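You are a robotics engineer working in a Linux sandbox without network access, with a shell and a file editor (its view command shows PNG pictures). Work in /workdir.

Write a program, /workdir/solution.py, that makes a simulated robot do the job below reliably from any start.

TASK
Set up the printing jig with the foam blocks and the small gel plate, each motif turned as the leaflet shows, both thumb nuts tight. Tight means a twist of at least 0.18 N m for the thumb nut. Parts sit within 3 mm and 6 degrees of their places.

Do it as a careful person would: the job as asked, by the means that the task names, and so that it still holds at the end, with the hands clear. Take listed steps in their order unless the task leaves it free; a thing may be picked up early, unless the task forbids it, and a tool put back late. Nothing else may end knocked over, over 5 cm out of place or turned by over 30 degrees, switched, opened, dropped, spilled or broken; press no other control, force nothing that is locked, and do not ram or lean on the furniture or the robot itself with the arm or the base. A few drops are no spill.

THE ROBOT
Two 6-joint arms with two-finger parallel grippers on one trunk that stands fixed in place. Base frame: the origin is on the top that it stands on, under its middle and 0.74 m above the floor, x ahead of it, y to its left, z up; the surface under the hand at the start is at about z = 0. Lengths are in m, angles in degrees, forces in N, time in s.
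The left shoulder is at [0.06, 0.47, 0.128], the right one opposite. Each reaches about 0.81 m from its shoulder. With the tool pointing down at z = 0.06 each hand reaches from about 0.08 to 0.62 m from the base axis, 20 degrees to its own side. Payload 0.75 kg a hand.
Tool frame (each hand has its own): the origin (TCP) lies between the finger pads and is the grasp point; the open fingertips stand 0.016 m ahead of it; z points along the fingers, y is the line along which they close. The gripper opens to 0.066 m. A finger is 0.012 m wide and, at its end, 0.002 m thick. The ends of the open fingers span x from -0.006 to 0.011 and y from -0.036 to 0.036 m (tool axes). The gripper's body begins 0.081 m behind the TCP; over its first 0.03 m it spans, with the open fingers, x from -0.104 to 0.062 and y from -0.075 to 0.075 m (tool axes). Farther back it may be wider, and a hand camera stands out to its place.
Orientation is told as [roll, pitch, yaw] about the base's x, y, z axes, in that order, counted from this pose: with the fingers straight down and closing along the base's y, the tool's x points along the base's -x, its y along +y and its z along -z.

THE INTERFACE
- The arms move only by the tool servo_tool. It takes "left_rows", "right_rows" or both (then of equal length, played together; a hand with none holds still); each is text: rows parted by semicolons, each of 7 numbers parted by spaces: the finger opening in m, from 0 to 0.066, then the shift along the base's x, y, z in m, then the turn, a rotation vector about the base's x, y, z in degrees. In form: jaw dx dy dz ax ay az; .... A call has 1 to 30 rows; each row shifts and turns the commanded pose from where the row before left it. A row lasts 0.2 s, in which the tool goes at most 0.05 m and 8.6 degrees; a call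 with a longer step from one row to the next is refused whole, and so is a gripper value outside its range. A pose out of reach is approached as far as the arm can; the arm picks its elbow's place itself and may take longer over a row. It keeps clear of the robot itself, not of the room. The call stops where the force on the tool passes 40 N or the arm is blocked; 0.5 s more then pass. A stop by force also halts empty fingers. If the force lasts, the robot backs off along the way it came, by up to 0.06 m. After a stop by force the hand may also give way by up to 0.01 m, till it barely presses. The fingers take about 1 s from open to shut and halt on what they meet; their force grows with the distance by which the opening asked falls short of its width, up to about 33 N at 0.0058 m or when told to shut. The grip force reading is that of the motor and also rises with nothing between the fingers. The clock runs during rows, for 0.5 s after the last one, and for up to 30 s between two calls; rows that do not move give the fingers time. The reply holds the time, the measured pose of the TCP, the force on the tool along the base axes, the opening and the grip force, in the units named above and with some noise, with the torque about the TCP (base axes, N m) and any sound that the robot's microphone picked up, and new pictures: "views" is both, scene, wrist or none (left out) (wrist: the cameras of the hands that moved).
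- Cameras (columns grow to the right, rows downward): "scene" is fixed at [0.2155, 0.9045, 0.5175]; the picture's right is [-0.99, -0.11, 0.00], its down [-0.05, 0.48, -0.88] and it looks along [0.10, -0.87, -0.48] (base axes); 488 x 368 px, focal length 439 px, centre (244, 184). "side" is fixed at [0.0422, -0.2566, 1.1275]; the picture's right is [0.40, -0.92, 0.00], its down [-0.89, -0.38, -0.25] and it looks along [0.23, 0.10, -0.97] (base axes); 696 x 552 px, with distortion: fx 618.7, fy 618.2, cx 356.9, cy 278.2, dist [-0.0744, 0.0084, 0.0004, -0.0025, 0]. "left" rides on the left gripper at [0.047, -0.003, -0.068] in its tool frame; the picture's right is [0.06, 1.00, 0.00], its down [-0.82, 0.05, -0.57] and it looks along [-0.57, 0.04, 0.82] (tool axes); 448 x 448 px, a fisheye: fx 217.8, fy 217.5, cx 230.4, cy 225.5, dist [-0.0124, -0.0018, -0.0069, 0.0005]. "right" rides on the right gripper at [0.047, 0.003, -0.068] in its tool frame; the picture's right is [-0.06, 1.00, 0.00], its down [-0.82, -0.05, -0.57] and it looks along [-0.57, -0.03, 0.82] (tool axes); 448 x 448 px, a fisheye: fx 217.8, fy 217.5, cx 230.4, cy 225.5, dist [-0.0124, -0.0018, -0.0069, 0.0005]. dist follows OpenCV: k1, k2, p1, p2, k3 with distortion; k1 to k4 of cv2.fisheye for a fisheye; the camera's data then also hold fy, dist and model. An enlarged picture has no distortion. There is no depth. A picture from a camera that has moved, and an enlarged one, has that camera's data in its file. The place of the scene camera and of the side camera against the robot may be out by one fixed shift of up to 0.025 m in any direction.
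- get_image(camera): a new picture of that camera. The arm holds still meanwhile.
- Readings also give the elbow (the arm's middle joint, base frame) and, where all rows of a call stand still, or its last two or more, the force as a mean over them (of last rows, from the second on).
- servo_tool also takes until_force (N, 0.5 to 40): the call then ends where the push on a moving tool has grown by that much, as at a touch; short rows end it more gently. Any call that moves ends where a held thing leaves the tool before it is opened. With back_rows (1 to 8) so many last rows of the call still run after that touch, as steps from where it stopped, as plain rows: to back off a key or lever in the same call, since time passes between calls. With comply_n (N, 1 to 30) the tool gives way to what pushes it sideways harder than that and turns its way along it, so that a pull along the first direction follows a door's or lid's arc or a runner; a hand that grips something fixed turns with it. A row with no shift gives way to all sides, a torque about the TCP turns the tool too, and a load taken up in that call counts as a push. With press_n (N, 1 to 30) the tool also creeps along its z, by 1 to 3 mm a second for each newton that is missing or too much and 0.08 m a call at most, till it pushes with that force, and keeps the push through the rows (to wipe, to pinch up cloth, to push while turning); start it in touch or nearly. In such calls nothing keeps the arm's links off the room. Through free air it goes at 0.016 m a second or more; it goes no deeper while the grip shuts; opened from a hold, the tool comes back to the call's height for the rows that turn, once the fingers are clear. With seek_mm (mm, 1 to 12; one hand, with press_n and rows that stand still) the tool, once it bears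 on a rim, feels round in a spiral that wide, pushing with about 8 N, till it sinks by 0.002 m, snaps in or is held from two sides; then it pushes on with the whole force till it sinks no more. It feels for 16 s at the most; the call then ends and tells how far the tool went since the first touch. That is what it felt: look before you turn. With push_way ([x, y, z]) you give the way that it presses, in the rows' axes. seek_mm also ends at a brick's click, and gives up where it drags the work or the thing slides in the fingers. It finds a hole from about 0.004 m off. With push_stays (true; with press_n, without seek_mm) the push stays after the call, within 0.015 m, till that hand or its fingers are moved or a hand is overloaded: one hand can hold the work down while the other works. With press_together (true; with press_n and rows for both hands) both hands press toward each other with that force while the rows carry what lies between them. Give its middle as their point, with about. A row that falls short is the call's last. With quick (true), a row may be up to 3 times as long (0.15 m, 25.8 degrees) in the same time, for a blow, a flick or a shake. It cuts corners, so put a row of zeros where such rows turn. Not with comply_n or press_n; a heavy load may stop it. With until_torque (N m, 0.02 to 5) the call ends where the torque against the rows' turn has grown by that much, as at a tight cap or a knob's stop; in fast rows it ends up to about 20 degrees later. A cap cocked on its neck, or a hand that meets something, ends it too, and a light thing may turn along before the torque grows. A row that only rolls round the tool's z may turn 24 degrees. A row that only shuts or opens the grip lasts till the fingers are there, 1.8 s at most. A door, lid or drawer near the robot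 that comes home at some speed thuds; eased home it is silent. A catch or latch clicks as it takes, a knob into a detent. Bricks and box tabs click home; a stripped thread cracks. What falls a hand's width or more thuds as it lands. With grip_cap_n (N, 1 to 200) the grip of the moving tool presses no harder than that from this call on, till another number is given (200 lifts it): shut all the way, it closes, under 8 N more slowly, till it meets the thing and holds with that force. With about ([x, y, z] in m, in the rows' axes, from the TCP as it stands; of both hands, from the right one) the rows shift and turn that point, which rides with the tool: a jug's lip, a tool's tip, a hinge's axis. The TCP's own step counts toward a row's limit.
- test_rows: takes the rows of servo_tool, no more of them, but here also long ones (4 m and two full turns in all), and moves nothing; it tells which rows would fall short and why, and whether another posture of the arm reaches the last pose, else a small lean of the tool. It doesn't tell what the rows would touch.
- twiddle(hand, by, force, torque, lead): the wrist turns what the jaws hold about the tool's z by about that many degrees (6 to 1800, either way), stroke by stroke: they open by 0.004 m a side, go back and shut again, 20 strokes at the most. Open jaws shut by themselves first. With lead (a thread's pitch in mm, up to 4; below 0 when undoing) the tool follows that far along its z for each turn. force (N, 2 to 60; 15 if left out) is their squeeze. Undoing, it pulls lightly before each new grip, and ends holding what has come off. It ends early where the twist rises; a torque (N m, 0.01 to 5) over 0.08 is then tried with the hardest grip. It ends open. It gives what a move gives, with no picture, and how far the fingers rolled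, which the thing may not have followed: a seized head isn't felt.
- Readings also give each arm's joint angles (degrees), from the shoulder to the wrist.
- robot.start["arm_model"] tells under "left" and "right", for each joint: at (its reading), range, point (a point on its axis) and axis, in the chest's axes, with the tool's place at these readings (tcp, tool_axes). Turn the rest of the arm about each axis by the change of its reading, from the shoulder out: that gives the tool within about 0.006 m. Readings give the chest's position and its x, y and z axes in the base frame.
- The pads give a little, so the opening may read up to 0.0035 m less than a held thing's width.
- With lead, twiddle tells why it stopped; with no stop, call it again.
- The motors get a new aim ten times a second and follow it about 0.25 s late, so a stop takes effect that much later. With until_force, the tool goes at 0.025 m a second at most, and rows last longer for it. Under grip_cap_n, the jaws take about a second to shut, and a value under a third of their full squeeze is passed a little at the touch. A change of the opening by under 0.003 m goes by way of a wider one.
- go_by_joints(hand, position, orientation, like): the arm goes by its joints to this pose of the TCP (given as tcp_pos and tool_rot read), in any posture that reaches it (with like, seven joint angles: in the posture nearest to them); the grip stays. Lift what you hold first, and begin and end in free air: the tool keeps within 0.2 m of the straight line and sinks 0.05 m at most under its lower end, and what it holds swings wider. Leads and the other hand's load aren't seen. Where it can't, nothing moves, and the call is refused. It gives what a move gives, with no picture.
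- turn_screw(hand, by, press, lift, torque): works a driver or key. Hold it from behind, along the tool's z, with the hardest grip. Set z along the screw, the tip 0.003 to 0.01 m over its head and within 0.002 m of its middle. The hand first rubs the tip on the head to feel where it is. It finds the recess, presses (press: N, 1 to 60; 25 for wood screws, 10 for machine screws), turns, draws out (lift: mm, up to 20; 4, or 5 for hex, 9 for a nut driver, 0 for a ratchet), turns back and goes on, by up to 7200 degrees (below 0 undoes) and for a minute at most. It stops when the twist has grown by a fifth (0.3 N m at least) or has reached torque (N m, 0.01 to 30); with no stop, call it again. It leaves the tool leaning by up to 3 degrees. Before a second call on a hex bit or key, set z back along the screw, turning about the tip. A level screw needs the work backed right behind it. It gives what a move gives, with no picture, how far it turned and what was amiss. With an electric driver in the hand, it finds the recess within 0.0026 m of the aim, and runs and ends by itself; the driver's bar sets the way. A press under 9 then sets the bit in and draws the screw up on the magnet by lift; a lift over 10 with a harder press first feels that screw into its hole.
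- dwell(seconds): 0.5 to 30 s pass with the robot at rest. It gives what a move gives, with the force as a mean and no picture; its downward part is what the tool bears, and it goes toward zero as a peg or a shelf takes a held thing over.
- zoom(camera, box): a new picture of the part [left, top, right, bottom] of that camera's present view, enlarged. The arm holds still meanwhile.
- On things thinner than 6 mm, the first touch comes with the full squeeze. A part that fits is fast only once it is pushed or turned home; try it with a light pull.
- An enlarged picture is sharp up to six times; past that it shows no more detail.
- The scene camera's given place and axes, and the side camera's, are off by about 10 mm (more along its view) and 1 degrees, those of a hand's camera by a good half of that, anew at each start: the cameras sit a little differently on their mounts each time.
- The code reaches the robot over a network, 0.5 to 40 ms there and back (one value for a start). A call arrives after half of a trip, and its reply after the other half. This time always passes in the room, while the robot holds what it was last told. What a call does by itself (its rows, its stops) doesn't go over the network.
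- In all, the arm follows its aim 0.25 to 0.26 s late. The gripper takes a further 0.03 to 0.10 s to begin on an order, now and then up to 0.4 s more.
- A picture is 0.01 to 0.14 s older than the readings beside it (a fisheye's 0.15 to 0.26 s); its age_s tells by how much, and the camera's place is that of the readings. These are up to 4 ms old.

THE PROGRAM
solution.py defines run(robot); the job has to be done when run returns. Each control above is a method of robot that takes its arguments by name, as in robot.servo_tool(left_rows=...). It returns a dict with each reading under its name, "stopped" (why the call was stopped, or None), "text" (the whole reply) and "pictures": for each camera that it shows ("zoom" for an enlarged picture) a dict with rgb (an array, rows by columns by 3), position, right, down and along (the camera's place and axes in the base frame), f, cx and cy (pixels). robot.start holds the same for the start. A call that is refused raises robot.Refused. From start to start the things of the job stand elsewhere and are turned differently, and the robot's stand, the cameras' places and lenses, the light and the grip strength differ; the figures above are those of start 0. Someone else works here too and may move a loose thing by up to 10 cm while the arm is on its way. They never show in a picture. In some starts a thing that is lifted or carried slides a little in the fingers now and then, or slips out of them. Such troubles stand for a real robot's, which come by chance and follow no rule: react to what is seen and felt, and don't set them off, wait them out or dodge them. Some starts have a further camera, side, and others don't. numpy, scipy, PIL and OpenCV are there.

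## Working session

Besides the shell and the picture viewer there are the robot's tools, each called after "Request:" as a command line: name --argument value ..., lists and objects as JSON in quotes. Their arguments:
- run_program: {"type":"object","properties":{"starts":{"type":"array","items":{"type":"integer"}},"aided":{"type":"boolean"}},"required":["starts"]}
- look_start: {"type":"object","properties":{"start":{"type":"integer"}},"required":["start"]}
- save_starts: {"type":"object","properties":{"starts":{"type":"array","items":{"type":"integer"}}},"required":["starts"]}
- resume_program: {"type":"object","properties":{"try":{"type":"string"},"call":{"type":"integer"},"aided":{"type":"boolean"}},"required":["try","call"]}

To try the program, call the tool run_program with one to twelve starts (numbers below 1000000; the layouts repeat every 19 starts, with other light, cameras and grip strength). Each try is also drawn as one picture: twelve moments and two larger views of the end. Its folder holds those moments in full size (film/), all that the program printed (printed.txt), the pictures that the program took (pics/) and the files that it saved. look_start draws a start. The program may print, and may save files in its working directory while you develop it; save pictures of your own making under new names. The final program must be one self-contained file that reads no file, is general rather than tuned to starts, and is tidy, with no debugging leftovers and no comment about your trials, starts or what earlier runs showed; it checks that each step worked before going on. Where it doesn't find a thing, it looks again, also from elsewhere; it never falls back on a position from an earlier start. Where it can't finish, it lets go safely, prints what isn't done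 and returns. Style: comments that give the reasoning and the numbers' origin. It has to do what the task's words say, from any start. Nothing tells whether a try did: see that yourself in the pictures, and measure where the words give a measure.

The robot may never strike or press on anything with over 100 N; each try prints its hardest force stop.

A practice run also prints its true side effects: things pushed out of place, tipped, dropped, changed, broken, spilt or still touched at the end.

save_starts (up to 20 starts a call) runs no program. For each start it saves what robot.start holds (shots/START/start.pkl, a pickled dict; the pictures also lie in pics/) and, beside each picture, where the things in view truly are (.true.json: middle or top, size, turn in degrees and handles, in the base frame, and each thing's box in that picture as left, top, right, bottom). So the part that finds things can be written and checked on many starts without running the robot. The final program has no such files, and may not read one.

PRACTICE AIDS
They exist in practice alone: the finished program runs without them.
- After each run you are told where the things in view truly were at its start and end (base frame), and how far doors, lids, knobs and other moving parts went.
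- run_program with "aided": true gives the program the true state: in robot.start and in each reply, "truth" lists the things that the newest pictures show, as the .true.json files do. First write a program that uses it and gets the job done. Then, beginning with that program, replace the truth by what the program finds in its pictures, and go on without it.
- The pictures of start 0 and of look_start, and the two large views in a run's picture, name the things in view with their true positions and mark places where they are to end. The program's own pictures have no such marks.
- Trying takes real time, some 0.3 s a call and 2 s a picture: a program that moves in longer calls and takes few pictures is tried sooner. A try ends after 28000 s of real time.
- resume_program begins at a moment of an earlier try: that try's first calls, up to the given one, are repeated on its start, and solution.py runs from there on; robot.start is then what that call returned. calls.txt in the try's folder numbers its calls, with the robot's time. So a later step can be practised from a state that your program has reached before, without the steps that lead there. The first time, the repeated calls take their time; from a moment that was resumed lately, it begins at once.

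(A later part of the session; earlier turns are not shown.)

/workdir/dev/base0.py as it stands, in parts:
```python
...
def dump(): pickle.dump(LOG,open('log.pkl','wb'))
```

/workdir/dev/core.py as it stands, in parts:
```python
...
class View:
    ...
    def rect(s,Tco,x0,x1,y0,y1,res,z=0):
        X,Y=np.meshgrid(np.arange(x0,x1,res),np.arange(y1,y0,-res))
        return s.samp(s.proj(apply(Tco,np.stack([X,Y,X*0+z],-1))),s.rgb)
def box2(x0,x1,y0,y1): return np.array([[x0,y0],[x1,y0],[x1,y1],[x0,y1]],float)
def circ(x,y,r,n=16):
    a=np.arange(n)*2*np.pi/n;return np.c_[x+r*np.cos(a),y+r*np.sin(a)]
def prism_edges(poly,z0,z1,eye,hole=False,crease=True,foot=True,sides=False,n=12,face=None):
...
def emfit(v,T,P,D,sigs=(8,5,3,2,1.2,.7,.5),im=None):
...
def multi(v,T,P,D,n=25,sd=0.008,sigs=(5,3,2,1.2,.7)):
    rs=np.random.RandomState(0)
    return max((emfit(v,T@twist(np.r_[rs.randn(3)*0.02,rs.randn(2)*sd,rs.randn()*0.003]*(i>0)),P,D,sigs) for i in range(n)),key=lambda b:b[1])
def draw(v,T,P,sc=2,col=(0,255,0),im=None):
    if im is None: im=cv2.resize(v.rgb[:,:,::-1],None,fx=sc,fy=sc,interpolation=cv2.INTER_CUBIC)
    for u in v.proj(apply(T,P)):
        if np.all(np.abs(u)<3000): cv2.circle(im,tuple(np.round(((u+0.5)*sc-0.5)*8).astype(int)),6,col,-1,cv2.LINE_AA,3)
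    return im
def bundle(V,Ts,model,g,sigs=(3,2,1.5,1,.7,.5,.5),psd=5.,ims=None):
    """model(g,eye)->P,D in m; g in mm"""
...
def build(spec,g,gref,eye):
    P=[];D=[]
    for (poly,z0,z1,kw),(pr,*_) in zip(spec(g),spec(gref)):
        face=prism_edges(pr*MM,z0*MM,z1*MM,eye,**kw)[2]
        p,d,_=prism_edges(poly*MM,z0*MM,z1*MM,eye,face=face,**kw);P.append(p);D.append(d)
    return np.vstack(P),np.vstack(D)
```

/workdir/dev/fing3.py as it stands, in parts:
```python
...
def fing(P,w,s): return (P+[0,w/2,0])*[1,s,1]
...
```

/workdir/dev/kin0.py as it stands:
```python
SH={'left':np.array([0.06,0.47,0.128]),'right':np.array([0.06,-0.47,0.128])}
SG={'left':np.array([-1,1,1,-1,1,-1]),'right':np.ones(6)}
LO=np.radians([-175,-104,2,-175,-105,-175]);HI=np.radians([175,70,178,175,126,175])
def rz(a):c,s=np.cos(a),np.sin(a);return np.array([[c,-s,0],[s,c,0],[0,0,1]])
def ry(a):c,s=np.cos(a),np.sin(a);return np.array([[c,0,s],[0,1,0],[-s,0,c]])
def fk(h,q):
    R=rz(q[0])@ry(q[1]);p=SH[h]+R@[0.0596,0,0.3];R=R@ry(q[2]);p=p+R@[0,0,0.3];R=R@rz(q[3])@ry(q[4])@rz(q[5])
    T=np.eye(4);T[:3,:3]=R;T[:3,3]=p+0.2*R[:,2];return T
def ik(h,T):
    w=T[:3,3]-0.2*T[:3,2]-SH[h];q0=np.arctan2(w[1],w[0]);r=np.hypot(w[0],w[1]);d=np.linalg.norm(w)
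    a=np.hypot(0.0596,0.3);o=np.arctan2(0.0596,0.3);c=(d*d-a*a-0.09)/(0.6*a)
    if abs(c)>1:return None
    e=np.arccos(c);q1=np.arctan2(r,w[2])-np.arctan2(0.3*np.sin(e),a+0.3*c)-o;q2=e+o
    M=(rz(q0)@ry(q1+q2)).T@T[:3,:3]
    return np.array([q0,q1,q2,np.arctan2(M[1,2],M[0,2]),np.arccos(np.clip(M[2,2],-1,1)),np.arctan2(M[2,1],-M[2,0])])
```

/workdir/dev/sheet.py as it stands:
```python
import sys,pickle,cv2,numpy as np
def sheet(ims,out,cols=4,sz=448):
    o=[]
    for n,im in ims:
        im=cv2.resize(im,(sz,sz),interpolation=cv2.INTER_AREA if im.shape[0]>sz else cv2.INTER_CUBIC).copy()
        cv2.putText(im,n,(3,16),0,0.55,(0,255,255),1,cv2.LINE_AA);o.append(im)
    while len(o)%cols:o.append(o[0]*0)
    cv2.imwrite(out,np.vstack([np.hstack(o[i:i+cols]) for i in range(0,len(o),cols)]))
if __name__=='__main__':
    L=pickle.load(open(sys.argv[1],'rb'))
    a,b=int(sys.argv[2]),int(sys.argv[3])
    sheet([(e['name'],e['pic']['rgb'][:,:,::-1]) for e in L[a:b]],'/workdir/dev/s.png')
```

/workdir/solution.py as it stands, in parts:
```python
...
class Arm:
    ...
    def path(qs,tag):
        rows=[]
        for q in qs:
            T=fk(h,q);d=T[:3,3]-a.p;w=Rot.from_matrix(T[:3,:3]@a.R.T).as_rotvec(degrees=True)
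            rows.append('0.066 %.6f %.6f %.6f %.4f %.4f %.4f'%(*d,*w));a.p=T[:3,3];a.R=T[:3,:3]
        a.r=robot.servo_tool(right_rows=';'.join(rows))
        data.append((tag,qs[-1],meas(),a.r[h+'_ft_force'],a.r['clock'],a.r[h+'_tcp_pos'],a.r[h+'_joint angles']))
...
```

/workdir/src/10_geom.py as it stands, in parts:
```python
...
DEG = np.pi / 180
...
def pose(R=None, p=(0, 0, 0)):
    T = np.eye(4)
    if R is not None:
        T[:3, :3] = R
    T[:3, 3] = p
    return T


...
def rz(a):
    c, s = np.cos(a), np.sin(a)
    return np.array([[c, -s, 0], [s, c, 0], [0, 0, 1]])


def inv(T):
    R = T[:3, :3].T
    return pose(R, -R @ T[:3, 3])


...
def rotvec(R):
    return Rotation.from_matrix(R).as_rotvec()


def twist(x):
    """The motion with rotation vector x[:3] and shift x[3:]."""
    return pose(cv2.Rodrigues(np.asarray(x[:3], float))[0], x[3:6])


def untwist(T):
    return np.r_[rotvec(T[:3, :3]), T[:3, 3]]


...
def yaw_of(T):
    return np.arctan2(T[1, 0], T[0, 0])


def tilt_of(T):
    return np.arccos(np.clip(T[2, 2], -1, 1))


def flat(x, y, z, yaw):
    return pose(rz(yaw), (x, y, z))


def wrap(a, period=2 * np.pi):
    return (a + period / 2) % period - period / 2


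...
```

```bash
cd /workdir; cat > dev/m_frame.py <<'E'
exec(open('/workdir/dev/core.py').read())
from sheet import sheet
def spec(g):
    return [(box2(-110,110,-g[0],g[0]),-g[1],0,dict(n=30)),
            (box2(g[2],g[3],g[6],g[7]),-g[1],0,dict(hole=True,n=25)),(box2(g[4],g[5],g[6],g[7]),-g[1],0,dict(hole=True,n=25))]+\
           [(circ(s*g[8],g[9],g[10],24),-g[1],0,dict(n=1,hole=True,foot=False)) for s in(-1,1)]+[(box2(-g[11],g[11],g[12],g[13]),0,g[14],dict(n=12,sides=True))]
g=[91,6,-96,3,29,88,-72.5,50.5,80,72.5,4,35,68,80,20]
model=lambda g,gr,eye:build(spec,g,gr,eye)
V=[];Ts=[];N=[]
A=pickle.load(open('dev/truth.pkl','rb'))
for f,s in(('runs/003_start5/log.pkl',5),('runs/006_start0/log.pkl',0)):
    t=A[s]['red paper frame'];print(t)
    Tj=flat(*t['centre'][:2],t['centre'][2]-.007,t['yaw']*DEG)
    for e in pickle.load(open(f,'rb')):
        n=e['name']
        if not n.startswith(('frame')): continue
        v=View(e['pic'])
        if v.k is not None:
            T0=inv(v.T)@Tj;P,D=build(lambda g:spec(g)[:3],g,g,inv(T0)[:3,3]);T,sc=multi(v,T0,P,D,50,sigs=(8,5,3,2,1,.7))
        else: T=Ts[-1]
        V.append(v);Ts.append(T);N.append(n)
g1,Ts,sd,rms=bundle(V,Ts,model,g,sigs=(6,6,4,4,3,3,2,2,1.5,1,.7,.7,.5,.5))
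print(g1,sd,rms)
sheet([(n,draw(v,T,model(g1,g1,inv(T)[:3,3])[0])) for n,v,T in zip(N,V,Ts) if n in('framez1','frame4') and v.k is None],'dev/s.png',2,750)
E
python3 dev/m_frame.py
```

```text
{'name': 'red paper frame', 'centre': [0.249, -0.306, 0.023], 'size': [0.22, 0.182, 0.026], 'yaw': 109.0, 'tilt': 5, 'foot_top_z': [0.0, 0.045], 'box': [384, 135, 468, 222]}
{'name': 'red paper frame', 'centre': [0.28, -0.363, 0.025], 'size': [0.22, 0.182, 0.026], 'yaw': -175.0, 'tilt': 5, 'foot_top_z': [0.003, 0.048], 'box': [393, 272, 525, 420]}
[ 90.91   6.83 -97.04   3.53  27.95  88.92 -73.42  51.39  82.92  72.41   0.71  34.79  63.19  76.68  17.85] [0.02 0.02 0.02 0.02 0.02 0.02 0.02 0.02 0.02 0.03 0.02 0.01 0.02 0.03 0.04] 0.3446185433175409
```

View /workdir/dev/s.png

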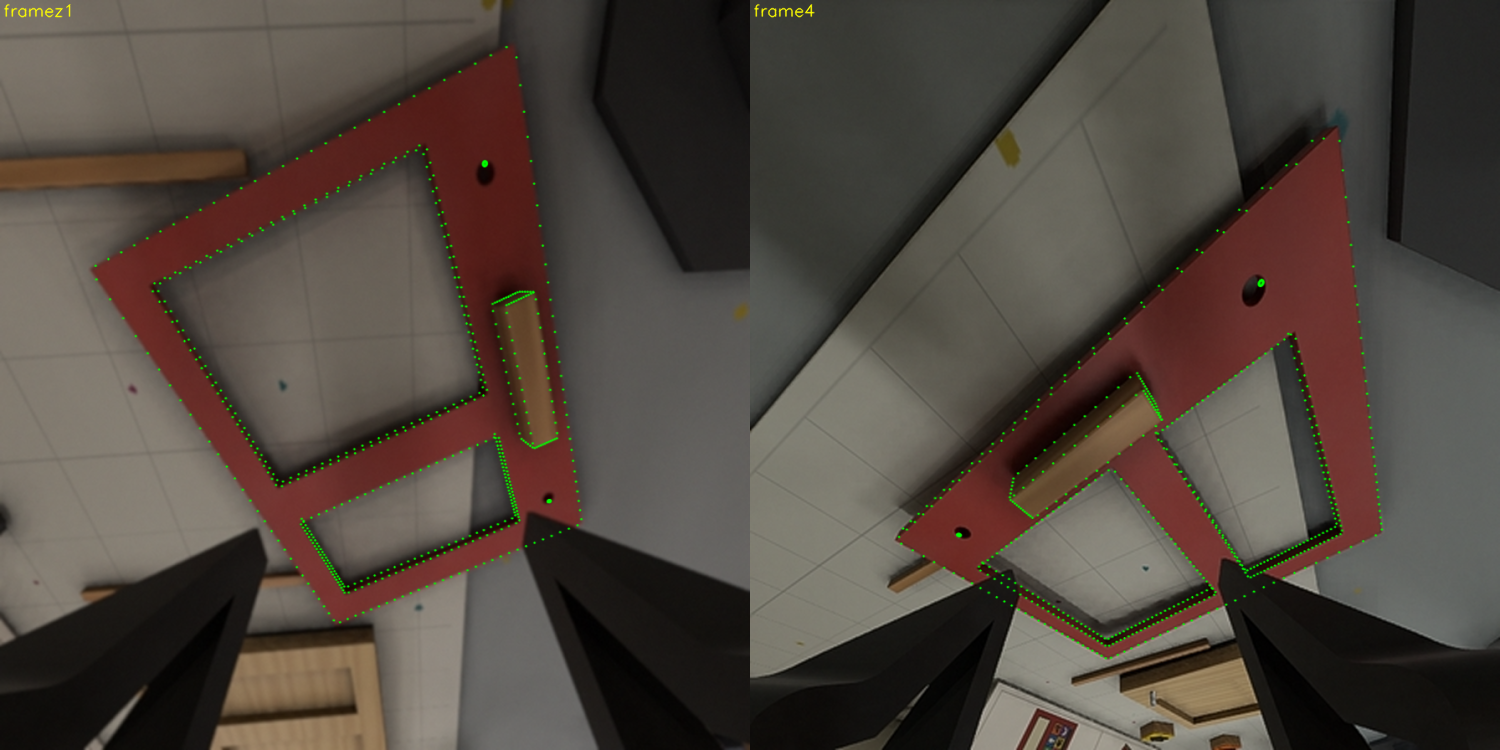

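```bash
cd /workdir; cat >> dev/m_frame.py <<'E'
g=list(g1);g[1]=8;g[8:11]=80,72.5,4
g1,Ts,sd,rms=bundle(V,Ts,model,g,sigs=(1.5,1,1,.7,.7,.5,.5));print(g1,rms)
E
python3 dev/m_frame.py | tail -1
cat > dev/m_blk.py <<'E'
exec(open('/workdir/dev/core.py').read())
from sheet import sheet
A=pickle.load(open('dev/truth.pkl','rb'))
full={'heart':'pink heart block','tree':'green tree block','house':'yellow house block','fish':'blue fish block','moon':'purple moon block','boat':'orange boat block'}
L0={e['name']:e for e in pickle.load(open('runs/006_start0/log.pkl','rb'))}
L5={e['name']:e for e in pickle.load(open('runs/003_start5/log.pkl','rb'))};print(list(L5)[20:])
ims=[];out={}
for n in full:
    e,s=(L5['housez'],5) if n=='house' else (L0[n+'T'],0)
    t=A[s][full[n]];v=View(e['pic'])
    lab=cv2.cvtColor(cv2.GaussianBlur(v.rgb,(0,0),1),cv2.COLOR_RGB2HSV).astype(int)
    hue={'heart':165,'tree':65,'house':24,'fish':105,'moon':132,'boat':13}[n]
    m=((abs(wrap(lab[...,0]-hue,180))<9)&(lab[...,1]>(185 if n in('house','boat') else 100))).astype(np.uint8)
    c=max(cv2.findContours(m,cv2.RETR_EXTERNAL,cv2.CHAIN_APPROX_NONE)[0],key=cv2.contourArea)
    q=cv2.approxPolyDP(cv2.convexHull(c),12,True)[:,0].astype(float)
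    if cv2.contourArea(q.astype(np.float32),True)>0:q=q[::-1]
    K=np.array([[v.f[0],0,v.c[0]],[0,v.f[1],v.c[1]],[0,0,1]]);best=None
    for k in range(4):
        ok,rv,tv=cv2.solvePnP(np.c_[box2(-.02,.02,-.02,.02),np.zeros(4)],np.roll(q,k,0),K,None,flags=cv2.SOLVEPNP_IPPE)
        T=twist(np.r_[rv[:,0],tv[:,0]]);d=abs(wrap(yaw_of(v.T@T)-t['yaw']*DEG))
        if best is None or d<best[0]:best=d,T
    T=best[1];P,D,_=prism_edges(box2(-.02,.02,-.02,.02),-.002,0,inv(T)[:3,3],crease=False,n=30)
    T,sc=emfit(v,T,P,D,(2,1,.7,.5))
    print(n,round(best[0]/DEG,1),round(tilt_of(v.T@T)/DEG,1),sc,inv(T)[:3,3]*1e3,(v.T@T)[:3,3]*1e3)
    im=v.rect(T,-.02+.00005,.02,-.02,.02-.00005,.0001,z=.002)[:400,:400];out[n]=im
    im=im[:,:,::-1].copy()
    for k in range(0,400,50): cv2.line(im,(k,0),(k,400),(90,90,90));cv2.line(im,(0,k),(400,k),(90,90,90))
    ims.append((n,im))
sheet(ims,'dev/s.png',3,400);pickle.dump(out,open('dev/motif.pkl','wb'))
E
python3 dev/m_blk.py
```

```text
[ 90.92   6.97 -97.17   3.55  27.92  88.95 -73.64  51.47  80.07  72.     3.56  34.77  63.22  76.72  17.82] 0.2914361946072466
['frame3', 'framez3', 'nut', 'nutz', 'nut2', 'nutz2', 'house', 'housez', 'gel', 'gelz', 'bar', 'barz', 'moon', 'moonz', 'jaw0.04', 'jaw0.016', 'jaw0']
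heart 0.0 1.2 103.41153118256827 [ -4.65 -37.5  186.67] [440.2  319.89  11.2 ]
tree 0.9 7.4 102.59997756719022 [-28.3   -4.01 186.07] [183.39 115.89   9.92]
house 0.7 1.2 103.07511459169736 [ 46.93   3.8  131.64] [278.32 241.02  24.86]
fish 0.7 2.0 104.37051720917862 [ 17.76  31.47 179.76] [522.57 283.23  11.95]
moon 1.0 2.8 100.40282234263415 [-25.05 -17.68 180.63] [251.06 201.35  11.98]
boat 0.2 1.8 103.74155748821846 [ 31.07 -21.04 178.47] [411.5  156.8   12.72]
```

View /workdir/dev/s.png

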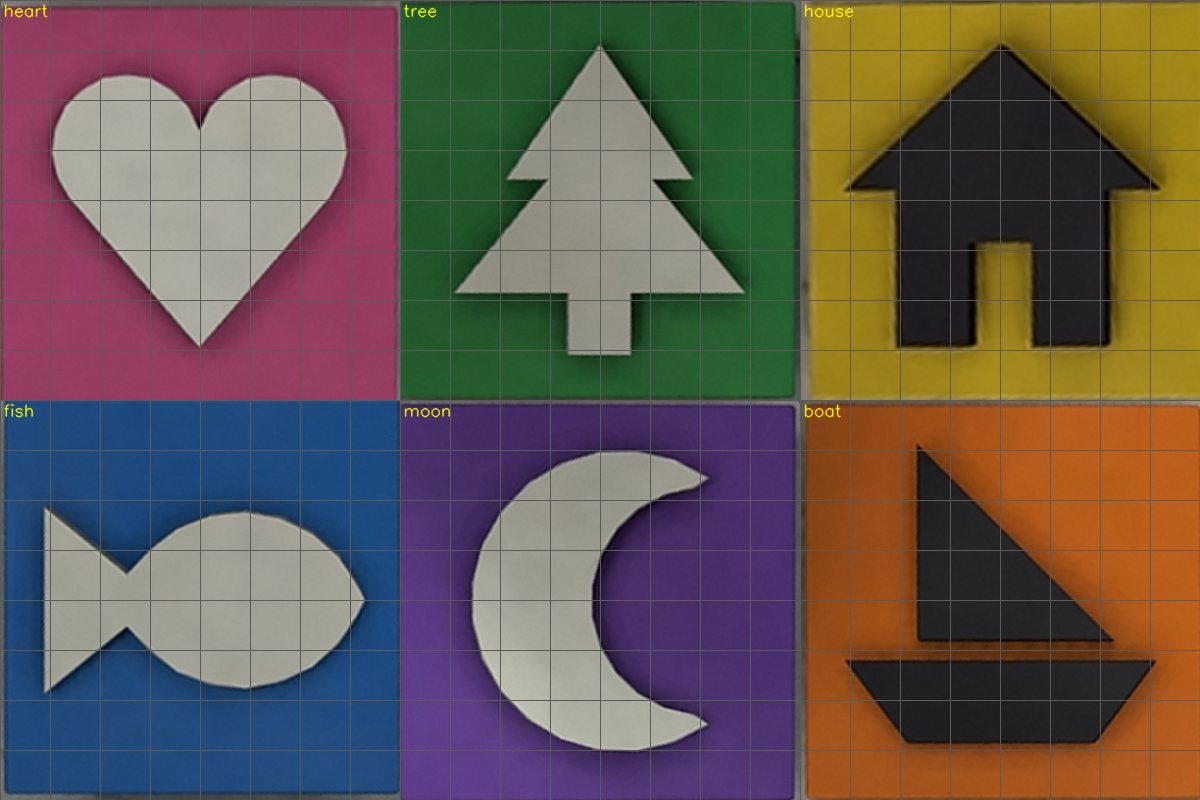

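```bash
cd /workdir; cat > dev/m_blk2.py <<'E'
exec(open('/workdir/dev/core.py').read())
from sheet import sheet
M=pickle.load(open('dev/motif.pkl','rb'));POLY={}
for n,im in M.items():
    im=cv2.GaussianBlur(im.astype(np.float32),(0,0),1)
    ch={'heart':1,'tree':0,'house':0,'fish':0,'moon':1,'boat':0}[n];a=im[...,ch]
    bg=np.median(a[20:35,20:380]);dark=n in('house','boat');fg=np.percentile(a[40:360,40:360],10 if dark else 90)
    m=((a<(bg+fg)/2*.9) if dark else (a>(bg+fg)/2*.95)).astype(np.uint8);m[:25]=0;m[-25:]=0;m[:,:25]=0;m[:,-25:]=0
    POLY[n]=[]
    for c in cv2.findContours(m,cv2.RETR_EXTERNAL,cv2.CHAIN_APPROX_NONE)[0]:
        if cv2.contourArea(c)<500: continue
        p=cv2.approxPolyDP(c,3.0,True)[:,0];p=np.c_[(p[:,0]-199.5)/10,(199.5-p[:,1])/10]
        if cv2.contourArea(p.astype(np.float32),True)<0:p=p[::-1]
        POLY[n].append(p);print(n,' '.join('(%.1f,%.1f)'%tuple(x) for x in p))
L0={e['name']:e for e in pickle.load(open('runs/006_start0/log.pkl','rb'))}
A=pickle.load(open('dev/truth.pkl','rb'))[0]
def spec(g): return [(box2(-20,20,-20,20),-g[0],-g[1],dict(n=20,crease=False,sides=True)),(box2(-g[2],g[2],-g[2],g[2]),-g[1],0,dict(n=20)),(POLY['heart'][0],0,g[3],dict(n=3))]
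g=[20,2,19.8,2];model=lambda g,gr,eye:build(spec,g,gr,eye)
V=[];Ts=[]
for n in('heartS','heartT'):
    v=View(L0[n]['pic']);T0=inv(v.T)@flat(.44,.32,.012,-86*DEG)
    T,sc=multi(v,T0,*model(g,g,inv(T0)[:3,3]),60,sigs=(14,10,7,5,3,2,1));V.append(v);Ts.append(T);print(sc)
g1,Ts,sd,rms=bundle(V,Ts,model,g,sigs=(4,4,3,3,2,2,1.5,1,.7,.7));print(g1,sd,rms)
sheet([('',draw(v,T,model(g1,g1,inv(T)[:3,3])[0])) for v,T in zip(V,Ts)],'dev/s.png',2,700)
E
python3 dev/m_blk2.py
```

```text
heart (-9.8,12.2) (-11.7,11.1) (-13.6,9.2) (-14.8,5.0) (-14.2,2.2) (-12.7,-0.2) (0.1,-14.6) (13.1,0.5) (14.7,4.7) (14.2,7.2) (13.3,9.2) (11.7,10.9) (9.6,12.2) (7.0,12.4) (4.2,11.8) (1.1,9.2) (-0.1,7.0) (-1.2,9.3) (-4.3,11.8) (-7.0,12.4)
tree (-0.1,15.3) (-9.2,2.4) (-5.5,2.1) (-5.3,1.8) (-14.3,-9.2) (-3.4,-9.2) (-3.1,-15.3) (3.0,-15.4) (3.2,-9.2) (14.3,-9.2) (5.3,1.8) (5.5,2.1) (9.2,2.2)
house (-0.1,15.6) (-15.3,1.1) (-10.4,0.7) (-10.3,-14.6) (-2.5,-14.4) (-2.2,-6.7) (-1.6,-4.7) (2.9,-4.3) (3.1,-5.2) (3.4,-14.7) (10.6,-14.7) (11.1,-14.2) (11.4,-9.6) (11.2,-0.6) (11.7,-0.3) (12.2,0.9) (15.8,1.4) (1.1,15.2)
fish (-15.6,9.1) (-15.4,-9.2) (-7.3,-2.6) (-2.4,-7.2) (0.6,-8.2) (5.0,-8.8) (8.0,-8.2) (11.2,-6.7) (12.9,-5.2) (16.4,-0.2) (13.9,4.2) (11.2,6.7) (7.8,8.2) (5.0,8.8) (0.8,8.3) (-2.4,7.0) (-7.5,2.6)
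moon (-0.1,14.8) (-3.6,13.7) (-6.7,11.9) (-9.8,8.8) (-11.9,4.8) (-12.8,1.6) (-12.8,-1.8) (-11.7,-6.0) (-9.9,-9.1) (-7.2,-11.8) (-4.2,-13.8) (-0.1,-14.9) (3.9,-15.1) (7.3,-14.2) (10.7,-12.3) (4.2,-9.7) (1.4,-7.2) (-0.1,-4.7) (-0.8,-1.9) (-0.8,1.6) (0.3,5.2) (3.5,8.9) (6.5,10.7) (9.2,11.2) (10.6,12.2) (6.8,14.2) (4.0,14.8)
boat (15.4,-6.3) (2.0,-5.5) (1.2,-6.0) (-15.3,-6.2) (-9.9,-13.6) (-8.8,-14.4) (9.6,-14.2)
boat (-8.2,15.3) (-8.2,-4.0) (-6.2,-5.0) (-4.3,-4.7) (-4.2,-5.2) (-2.6,-4.5) (-1.4,-5.0) (0.1,-4.5) (0.7,-5.0) (1.9,-4.5) (2.6,-5.2) (4.0,-4.3) (4.8,-5.0) (5.8,-4.3) (7.0,-5.0) (8.1,-4.2) (9.1,-5.0) (10.2,-4.2) (11.1,-4.3) (11.3,-4.0)
201.15259831048056
223.58836036924322
[18.49 -0.02 20.02  2.85] [0.04 0.02 0.01 0.02] 0.38551572362838243
```

View /workdir/dev/s.png

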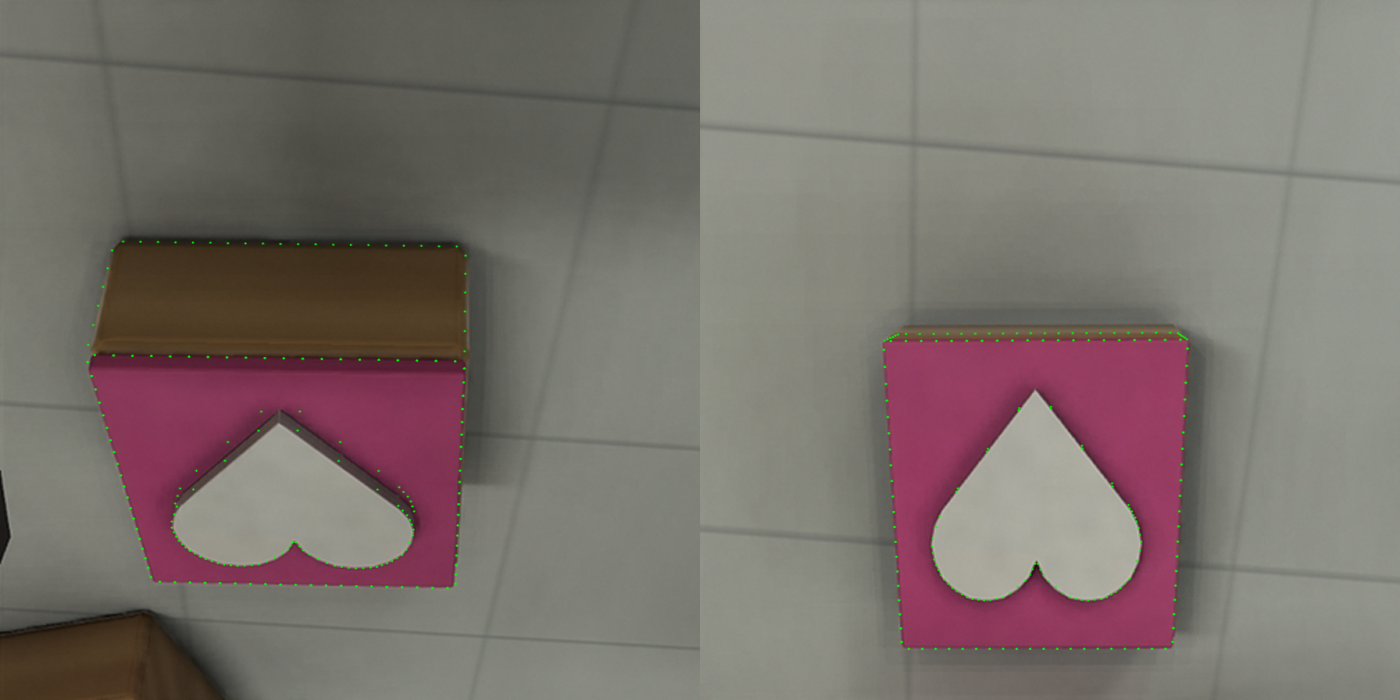

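```bash
cd /workdir; python3 -c "
import sys;sys.path.insert(0,'dev')
from sheet import *
L0={e['name']:e for e in pickle.load(open('runs/006_start0/log.pkl','rb'))}
L5={e['name']:e for e in pickle.load(open('runs/003_start5/log.pkl','rb'))}
g=lambda im:(255*(im[:,:,::-1]/255.)**.75).astype(np.uint8)
sheet([('gelS',g(L0['gelS']['pic']['rgb'][80:400,90:410])),('gelz5',g(L5['gelz']['pic']['rgb'])),('gel scene',g(L0['gel']['pic']['rgb'])),('barS',g(L0['barS']['pic']['rgb'][90:390,40:340])),('barz5',g(L5['barz']['pic']['rgb'])),('bar scene',g(L0['bar']['pic']['rgb']))],'dev/s.png',3,560)"
```

```text
(no output)
```

View /workdir/dev/s.png

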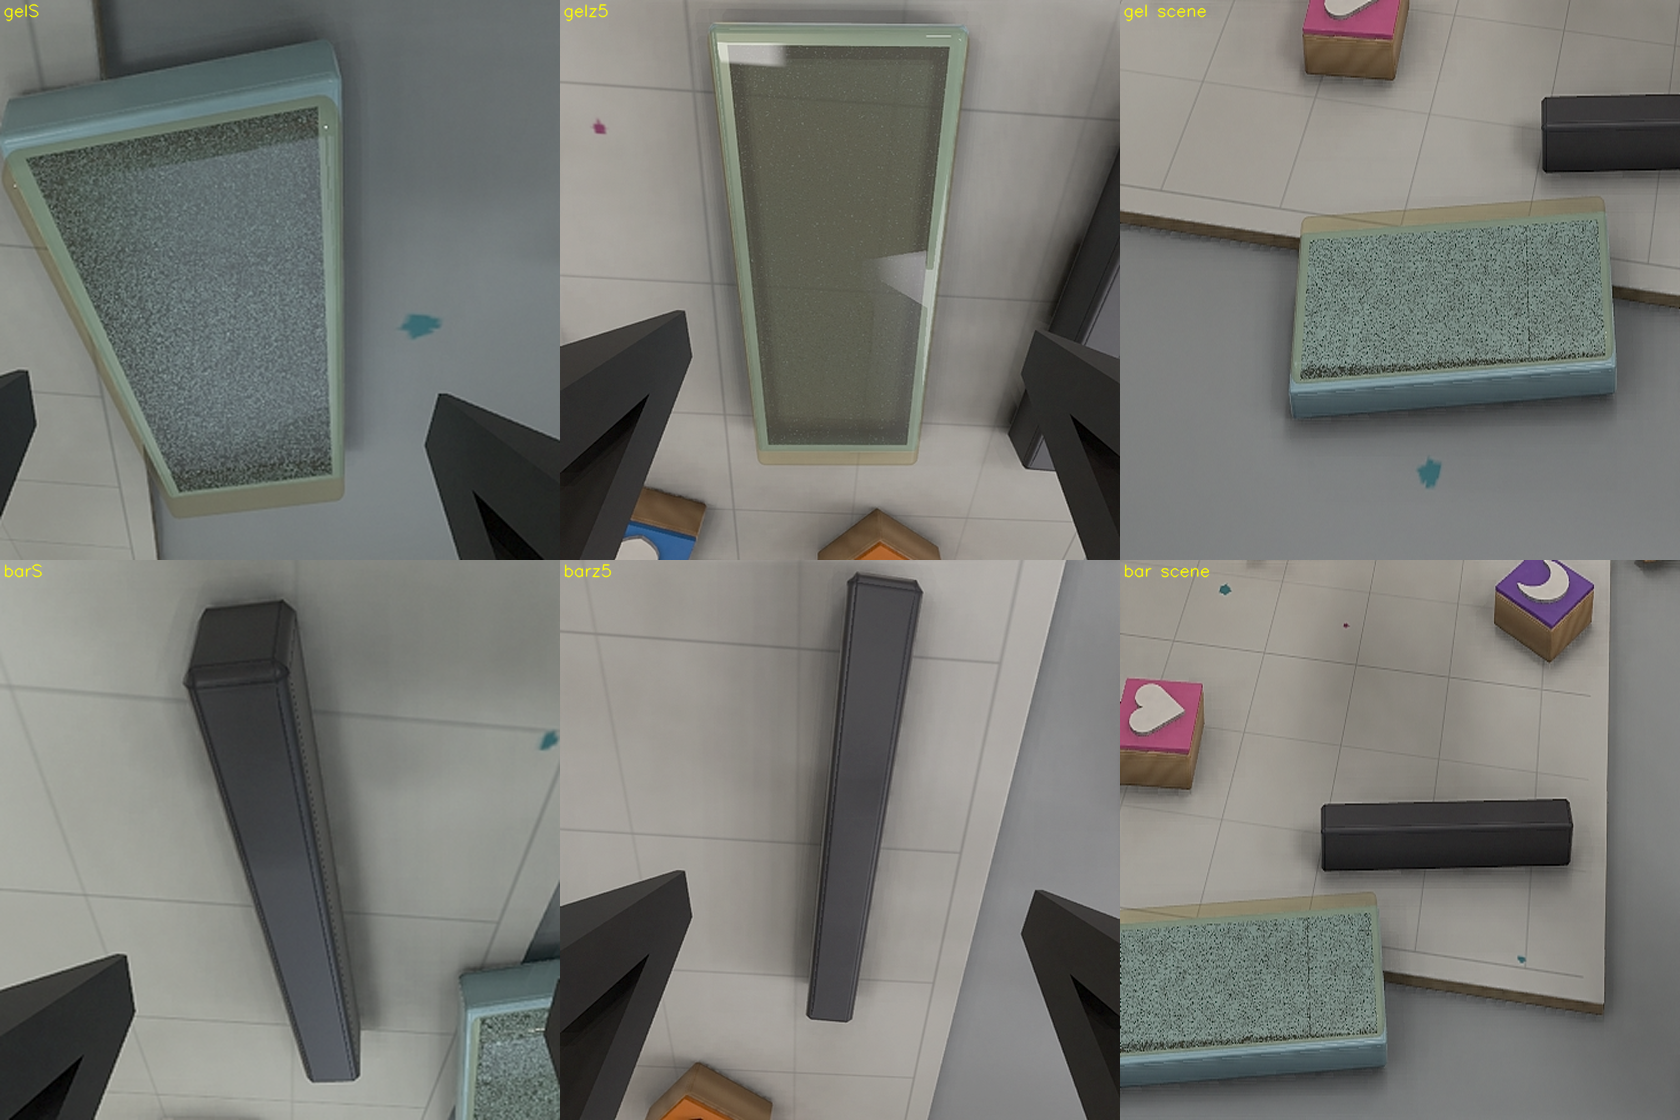

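```bash
cd /workdir
(cat src/10_geom.py dev/kin0.py; cat <<'E'
import pickle
def run(robot):
    H=('left','right');log=[];rs=np.random.RandomState(int(abs(robot.start['left_tcp_pos'][1])*1e4))
    R0=np.diag([-1.,1,-1])
    def keep(tag,r,cmd): log.append((tag,{h:np.array(cmd[h]) for h in H},{k:v for k,v in r.items() if k not in('pictures','text','arm_model')}))
    cmd={h:ik(h,pose(Rotation.from_euler('xyz',robot.start[h+'_tool_rot'],degrees=True).as_matrix()@R0,robot.start[h+'_tcp_pos'])) for h in H}
    keep('start',robot.start,cmd)
    def play(tag,goal,hold=0,n=1):
        for h in H:
            d=untwist(inv(fk(h,cmd[h]))@fk(h,goal[h]));n=max(n,int(np.abs(goal[h]-cmd[h]).max()/DEG/5)+1,int(np.linalg.norm(d[3:])/.025)+1,int(np.linalg.norm(d[:3])/DEG/5)+1)
        rows={}
        for h in H:
            Ts=[fk(h,cmd[h]+(goal[h]-cmd[h])*k/n) for k in range(n+1)]
            rows[h+'_rows']=';'.join(['0.066 %.7f %.7f %.7f %.5f %.5f %.5f'%(*(b[:3,3]-a[:3,3]),*rotvec(b[:3,:3]@a[:3,:3].T)/DEG) for a,b in zip(Ts,Ts[1:])]+['0.066 0 0 0 0 0 0']*hold)
            cmd[h]=goal[h]
        keep((tag,n,hold),robot.servo_tool(**rows),cmd)
    play('zero',dict(cmd))
    home={h:pose(R0,[.33,.33 if h=='left' else -.33,.15]) for h in H}
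    play('home',{h:ik(h,home[h]) for h in H},2)
    play('wig',{h:cmd[h]+3*DEG for h in H},2);play('wig',{h:cmd[h]-6*DEG for h in H},2)
    for h in H:
        cmd[h]=ik(h,home[h]);r=robot.go_by_joints(hand=h,position=list(home[h][:3,3]),orientation=[0,0,0]);keep('gbj',r,cmd);print(r['text'][:150])
    play('zero',dict(cmd),2)
    play('wig',{h:cmd[h]+3*DEG for h in H},2);play('wig',{h:cmd[h]-6*DEG for h in H},2)
    db=np.array([.33,.9,.35,.2,.25,.4])*DEG;sg={h:np.ones(6) for h in H}
    for i in range(22):
        goal={}
        for h in H:
            while True:
                a=rs.uniform(25,50)*DEG*(-1 if h=='left' else 1);r=rs.uniform(.22,.6)
                T=pose(Rotation.from_rotvec(np.r_[rs.randn(2)*.2,0]).as_matrix()@rz(rs.uniform(-1.3,1.3))@R0,SH[h]*[1,1,0]+[r*np.cos(a),r*np.sin(a),.11])
                q=ik(h,T)
                if q is not None and (q>LO+.15).all() and (q<HI-.15).all() and abs(T[1,3])>.17 and T[0,3]<.43: break
            goal[h]=q
        play('big',goal,1)
        for k in range(10):
            goal={}
            for h in H:
                s=rs.choice([-1,1],6);m=np.exp(rs.uniform(np.log(.08),np.log(1.5)))*rs.uniform(.3,1,6)*DEG*[1,.7,1,2,2,2]
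                goal[h]=cmd[h]+s*m+(s-sg[h])*db;sg[h]=s
            play('small',goal,int(rs.choice([0,1,3])),int(rs.choice([1,3])))
    pickle.dump(log,open('data.pkl','wb'))
E
) > solution.py; python3 -c "import solution"
```

```text
(no output)
```

Request:
run_program --starts '[5,6,16]'

```text
start 5: the program crashed; ended at 143 s after 98 calls; force stops 0; side effects: none; picture: runs/008_start5/film.png
truly, at the start (base frame, m): printing jig middle [0.364, -0.048, 0.025], turned -90.0 degrees; pink heart block middle [0.355, 0.484, 0.011], turned 107.0 degrees; green tree block middle [0.222, 0.059, 0.017], turned -144.0 degrees; yellow house block middle [0.275, 0.244, 0.017], turned 175.0 degrees; blue fish block middle [0.496, 0.216, 0.017], turned 160.0 degrees; purple moon block middle [0.419, 0.174, 0.017], turned 143.0 degrees; orange boat block middle [0.51, 0.315, 0.017], turned -128.0 degrees; black lock bar middle [0.383, 0.367, 0.016], turned -93.0 degrees; small gel plate middle [0.383, 0.29, 0.017], turned -87.0 degrees; red paper frame middle [0.249, -0.306, 0.023], turned 109.0 degrees; thumb nut middle [0.492, -0.269, 0.014], turned -56.0 degrees; thumb nut middle [0.359, -0.501, 0.014], turned 160.0 degrees; white work board middle [0.473, -0.048, 0.007], turned -90.0 degrees; leaflet middle [0.622, -0.048, 0.139], turned -90.0 degrees
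truly, at the end (base frame, m): printing jig middle [0.364, -0.048, 0.025], turned -90.0 degrees; pink heart block middle [0.355, 0.484, 0.011], turned 107.0 degrees; green tree block middle [0.222, 0.059, 0.017], turned -144.0 degrees; yellow house block middle [0.275, 0.244, 0.017], turned 175.0 degrees; blue fish block middle [0.496, 0.216, 0.017], turned 160.0 degrees; purple moon block middle [0.419, 0.174, 0.017], turned 143.0 degrees; orange boat block middle [0.51, 0.315, 0.017], turned -128.0 degrees; black lock bar middle [0.383, 0.367, 0.016], turned -93.0 degrees; small gel plate middle [0.383, 0.29, 0.017], turned -87.0 degrees; red paper frame middle [0.249, -0.306, 0.023], turned 109.0 degrees; thumb nut middle [0.492, -0.269, 0.014], turned -56.0 degrees; thumb nut middle [0.359, -0.501, 0.014], turned 160.0 degrees; white work board middle [0.473, -0.048, 0.007], turned -90.0 degrees; folded teal t-shirt middle [0.292, 0.686, 0.03], turned -89.0 degrees; folded teal t-shirt middle [0.298, 0.692, 0.01], turned -91.0 degrees; leaflet middle [0.622, -0.048, 0.139], turned -90.0 degrees
clock: 7.4
left_tcp_pos: [0.3293, 0.3276, 0.1493]
left_tool_rot: [-0.2, 0.1, 0.2]
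left_ft_force: [0.9, -1.5, 1.9]
left_moment: [-0.08, -0.01, 0.08]
le
clock: 8.2
left_tcp_pos: [0.3293, 0.328, 0.1485]
left_tool_rot: [-0.1, 0.2, 0.2]
left_ft_force: [0.5, -1.5, 2.9]
left_moment: [-0.1, -0.09, 0.08]
left
Traceback (most recent call last):
  File "solution.py", line 135, in run
    play('big',goal,1)
    ~~~~^^^^^^^^^^^^^^
  File "solution.py", line 116, in play
    keep((tag,n,hold),robot.servo_tool(**rows),cmd)
                      ~~~~~~~~~~~~~~~~^^^^^^^^
Refused: the rows must be a list of 1 to 30 entries

start 6: the program crashed; ended at 183 s after 131 calls; force stops 0; side effects: none; picture: runs/008_start6/film.png
truly, at the start (base frame, m): printing jig middle [0.364, -0.048, 0.025], turned -90.0 degrees; pink heart block middle [0.42, 0.463, 0.011], turned -64.0 degrees; green tree block middle [0.321, 0.276, 0.017], turned 178.0 degrees; yellow house block middle [0.241, 0.274, 0.017], turned 31.0 degrees; blue fish block middle [0.218, 0.029, 0.017], turned 28.0 degrees; purple moon block middle [0.223, 0.185, 0.017], turned -115.0 degrees; orange boat block middle [0.365, 0.199, 0.017], turned -72.0 degrees; black lock bar middle [0.275, 0.379, 0.016], turned -111.0 degrees; small gel plate middle [0.514, 0.307, 0.017], turned -71.0 degrees; red paper frame middle [0.384, -0.31, 0.027], turned -90.0 degrees; thumb nut middle [0.515, -0.468, 0.014], turned 144.0 degrees; thumb nut middle [0.276, -0.449, 0.014], turned -122.0 degrees; white work board middle [0.473, -0.048, 0.007], turned -90.0 degrees; leaflet middle [0.622, -0.048, 0.139], turned -90.0 degrees
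truly, at the end (base frame, m): printing jig middle [0.364, -0.048, 0.025], turned -90.0 degrees; pink heart block middle [0.42, 0.463, 0.011], turned -64.0 degrees; green tree block middle [0.321, 0.276, 0.017], turned 178.0 degrees; yellow house block middle [0.241, 0.274, 0.017], turned 31.0 degrees; blue fish block middle [0.218, 0.029, 0.017], turned 28.0 degrees; purple moon block middle [0.223, 0.185, 0.017], turned -115.0 degrees; orange boat block middle [0.365, 0.199, 0.017], turned -72.0 degrees; black lock bar middle [0.275, 0.379, 0.016], turned -111.0 degrees; small gel plate middle [0.514, 0.307, 0.017], turned -71.0 degrees; red paper frame middle [0.384, -0.31, 0.027], turned -90.0 degrees; thumb nut middle [0.515, -0.468, 0.014], turned 144.0 degrees; thumb nut middle [0.276, -0.449, 0.014], turned -122.0 degrees; white work board middle [0.473, -0.048, 0.007], turned -90.0 degrees; leaflet middle [0.622, -0.048, 0.139], turned -90.0 degrees; folded teal t-shirt middle [0.292, 0.686, 0.03], turned -89.0 degrees; folded teal t-shirt middle [0.298, 0.692, 0.01], turned -91.0 degrees
clock: 7.8
left_tcp_pos: [0.3292, 0.3283, 0.149]
left_tool_rot: [0.0, 0.1, 0.1]
left_ft_force: [0.5, -0.9, 1.1]
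left_moment: [-0.08, -0.06, 0.09]
left
clock: 8.6
left_tcp_pos: [0.3288, 0.3286, 0.1487]
left_tool_rot: [0.2, 0.2, 0.0]
left_ft_force: [0.1, -1.2, 1.8]
left_moment: [-0.06, -0.07, 0.12]
lef
Traceback (most recent call last):
  File "solution.py", line 135, in run
    play('big',goal,1)
    ~~~~^^^^^^^^^^^^^^
  File "solution.py", line 116, in play
    keep((tag,n,hold),robot.servo_tool(**rows),cmd)
                      ~~~~~~~~~~~~~~~~^^^^^^^^
Refused: the rows must be a list of 1 to 30 entries

start 16: the program crashed; ended at 91 s after 65 calls; force stops 0; side effects: none; picture: runs/008_start16/film.png
truly, at the start (base frame, m): printing jig middle [0.364, -0.048, 0.025], turned -90.0 degrees; pink heart block middle [0.484, 0.355, 0.017], turned 122.0 degrees; green tree block middle [0.211, 0.092, 0.017], turned 156.0 degrees; yellow house block middle [0.377, 0.153, 0.017], turned -178.0 degrees; blue fish block middle [0.228, 0.026, 0.017], turned 132.0 degrees; purple moon block middle [0.396, 0.325, 0.017], turned -34.0 degrees; orange boat block middle [0.521, 0.286, 0.017], turned 31.0 degrees; black lock bar middle [0.379, 0.39, 0.016], turned 81.0 degrees; small gel plate middle [0.264, 0.314, 0.017], turned 93.0 degrees; red paper frame middle [0.384, -0.31, 0.027], turned -90.0 degrees; thumb nut middle [0.479, -0.528, 0.012], turned 1.0 degrees; thumb nut middle [0.405, -0.556, 0.008], turned -99.0 degrees; white work board middle [0.473, -0.048, 0.007], turned -90.0 degrees; leaflet middle [0.622, -0.048, 0.139], turned -90.0 degrees
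truly, at the end (base frame, m): printing jig middle [0.364, -0.048, 0.025], turned -90.0 degrees; pink heart block middle [0.484, 0.355, 0.017], turned 122.0 degrees; green tree block middle [0.211, 0.092, 0.017], turned 156.0 degrees; yellow house block middle [0.377, 0.153, 0.017], turned -178.0 degrees; blue fish block middle [0.228, 0.026, 0.017], turned 132.0 degrees; purple moon block middle [0.396, 0.325, 0.017], turned -34.0 degrees; orange boat block middle [0.521, 0.286, 0.017], turned 31.0 degrees; black lock bar middle [0.379, 0.39, 0.016], turned 81.0 degrees; small gel plate middle [0.264, 0.314, 0.017], turned 93.0 degrees; red paper frame middle [0.384, -0.31, 0.027], turned -90.0 degrees; thumb nut middle [0.479, -0.528, 0.012], turned 1.0 degrees; thumb nut middle [0.405, -0.556, 0.008], turned -99.0 degrees; white work board middle [0.473, -0.048, 0.007], turned -90.0 degrees; leaflet middle [0.622, -0.048, 0.139], turned -90.0 degrees; folded teal t-shirt middle [0.292, 0.686, 0.03], turned -89.0 degrees; folded teal t-shirt middle [0.298, 0.692, 0.01], turned -91.0 degrees
clock: 7.5
left_tcp_pos: [0.3289, 0.3275, 0.1489]
left_tool_rot: [-0.3, 0.1, 0.0]
left_ft_force: [0.2, -0.9, 2.6]
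left_moment: [-0.09, -0.04, 0.14]
le
clock: 8.3
left_tcp_pos: [0.3289, 0.3281, 0.1483]
left_tool_rot: [-0.2, 0.2, -0.1]
left_ft_force: [0.2, -1.2, 1.9]
left_moment: [-0.09, -0.03, 0.15]
l
Traceback (most recent call last):
  File "solution.py", line 135, in run
    play('big',goal,1)
    ~~~~^^^^^^^^^^^^^^
  File "solution.py", line 116, in play
    keep((tag,n,hold),robot.servo_tool(**rows),cmd)
                      ~~~~~~~~~~~~~~~~^^^^^^^^
Refused: the rows must be a list of 1 to 30 entries
```

```bash
cd /workdir; python3 - <<'E'
s=open('solution.py').read()
s=s.replace("        keep((tag,n,hold),robot.servo_tool(**rows),cmd)","""        for k in range(0,n+hold,30): r=robot.servo_tool(**{h:';'.join(v.split(';')[k:k+30]) for h,v in rows.items()})
        keep((tag,n,hold),r,cmd);pickle.dump(log,open('data.pkl','wb'))""").replace(";print(r['text'][:150])","")
open('solution.py','w').write(s)
E
```

```text
(no output)
```

Request:
run_program --starts '[5,6]'

```text
start 5: the program ran to its end; ended at 382 s after 255 calls; force stops 0; side effects: none; picture: runs/009_start5/film.png
truly, at the start (base frame, m): printing jig middle [0.364, -0.048, 0.025], turned -90.0 degrees; pink heart block middle [0.355, 0.484, 0.011], turned 107.0 degrees; green tree block middle [0.222, 0.059, 0.017], turned -144.0 degrees; yellow house block middle [0.275, 0.244, 0.017], turned 175.0 degrees; blue fish block middle [0.496, 0.216, 0.017], turned 160.0 degrees; purple moon block middle [0.419, 0.174, 0.017], turned 143.0 degrees; orange boat block middle [0.51, 0.315, 0.017], turned -128.0 degrees; black lock bar middle [0.383, 0.367, 0.016], turned -93.0 degrees; small gel plate middle [0.383, 0.29, 0.017], turned -87.0 degrees; red paper frame middle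 [0.249, -0.306, 0.023], turned 109.0 degrees; thumb nut middle [0.492, -0.269, 0.014], turned -56.0 degrees; thumb nut middle [0.359, -0.501, 0.014], turned 160.0 degrees; white work board middle [0.473, -0.048, 0.007], turned -90.0 degrees; leaflet middle [0.622, -0.048, 0.139], turned -90.0 degrees
truly, at the end (base frame, m): printing jig middle [0.364, -0.048, 0.025], turned -90.0 degrees; pink heart block middle [0.355, 0.484, 0.011], turned 107.0 degrees; green tree block middle [0.222, 0.059, 0.017], turned -144.0 degrees; yellow house block middle [0.275, 0.244, 0.017], turned 175.0 degrees; blue fish block middle [0.496, 0.216, 0.017], turned 160.0 degrees; purple moon block middle [0.419, 0.174, 0.017], turned 143.0 degrees; orange boat block middle [0.51, 0.315, 0.017], turned -128.0 degrees; black lock bar middle [0.383, 0.367, 0.016], turned -93.0 degrees; small gel plate middle [0.383, 0.29, 0.017], turned -87.0 degrees; red paper frame middle [0.249, -0.306, 0.023], turned 109.0 degrees; thumb nut middle [0.492, -0.269, 0.014], turned -56.0 degrees; thumb nut middle [0.359, -0.501, 0.014], turned 160.0 degrees; white work board middle [0.473, -0.048, 0.007], turned -90.0 degrees; leaflet middle [0.622, -0.048, 0.139], turned -90.0 degrees; folded teal t-shirt middle [0.292, 0.686, 0.03], turned -89.0 degrees; folded teal t-shirt middle [0.298, 0.692, 0.01], turned -91.0 degrees

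start 6: the program ran to its end; ended at 361 s after 252 calls; force stops 0; side effects: none; picture: runs/009_start6/film.png
truly, at the start (base frame, m): printing jig middle [0.364, -0.048, 0.025], turned -90.0 degrees; pink heart block middle [0.42, 0.463, 0.011], turned -64.0 degrees; green tree block middle [0.321, 0.276, 0.017], turned 178.0 degrees; yellow house block middle [0.241, 0.274, 0.017], turned 31.0 degrees; blue fish block middle [0.218, 0.029, 0.017], turned 28.0 degrees; purple moon block middle [0.223, 0.185, 0.017], turned -115.0 degrees; orange boat block middle [0.365, 0.199, 0.017], turned -72.0 degrees; black lock bar middle [0.275, 0.379, 0.016], turned -111.0 degrees; small gel plate middle [0.514, 0.307, 0.017], turned -71.0 degrees; red paper frame middle [0.384, -0.31, 0.027], turned -90.0 degrees; thumb nut middle [0.515, -0.468, 0.014], turned 144.0 degrees; thumb nut middle [0.276, -0.449, 0.014], turned -122.0 degrees; white work board middle [0.473, -0.048, 0.007], turned -90.0 degrees; leaflet middle [0.622, -0.048, 0.139], turned -90.0 degrees
truly, at the end (base frame, m): printing jig middle [0.364, -0.048, 0.025], turned -90.0 degrees; pink heart block middle [0.42, 0.463, 0.011], turned -64.0 degrees; green tree block middle [0.321, 0.276, 0.017], turned 178.0 degrees; yellow house block middle [0.241, 0.274, 0.017], turned 31.0 degrees; blue fish block middle [0.218, 0.029, 0.017], turned 28.0 degrees; purple moon block middle [0.223, 0.185, 0.017], turned -115.0 degrees; orange boat block middle [0.365, 0.199, 0.017], turned -72.0 degrees; black lock bar middle [0.275, 0.379, 0.016], turned -111.0 degrees; small gel plate middle [0.514, 0.307, 0.017], turned -71.0 degrees; red paper frame middle [0.384, -0.31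, 0.027], turned -90.0 degrees; thumb nut middle [0.515, -0.468, 0.014], turned 144.0 degrees; thumb nut middle [0.276, -0.449, 0.014], turned -122.0 degrees; white work board middle [0.473, -0.048, 0.007], turned -90.0 degrees; leaflet middle [0.622, -0.048, 0.139], turned -90.0 degrees; folded teal t-shirt middle [0.292, 0.686, 0.03], turned -89.0 degrees; folded teal t-shirt middle [0.298, 0.692, 0.01], turned -91.0 degrees
```

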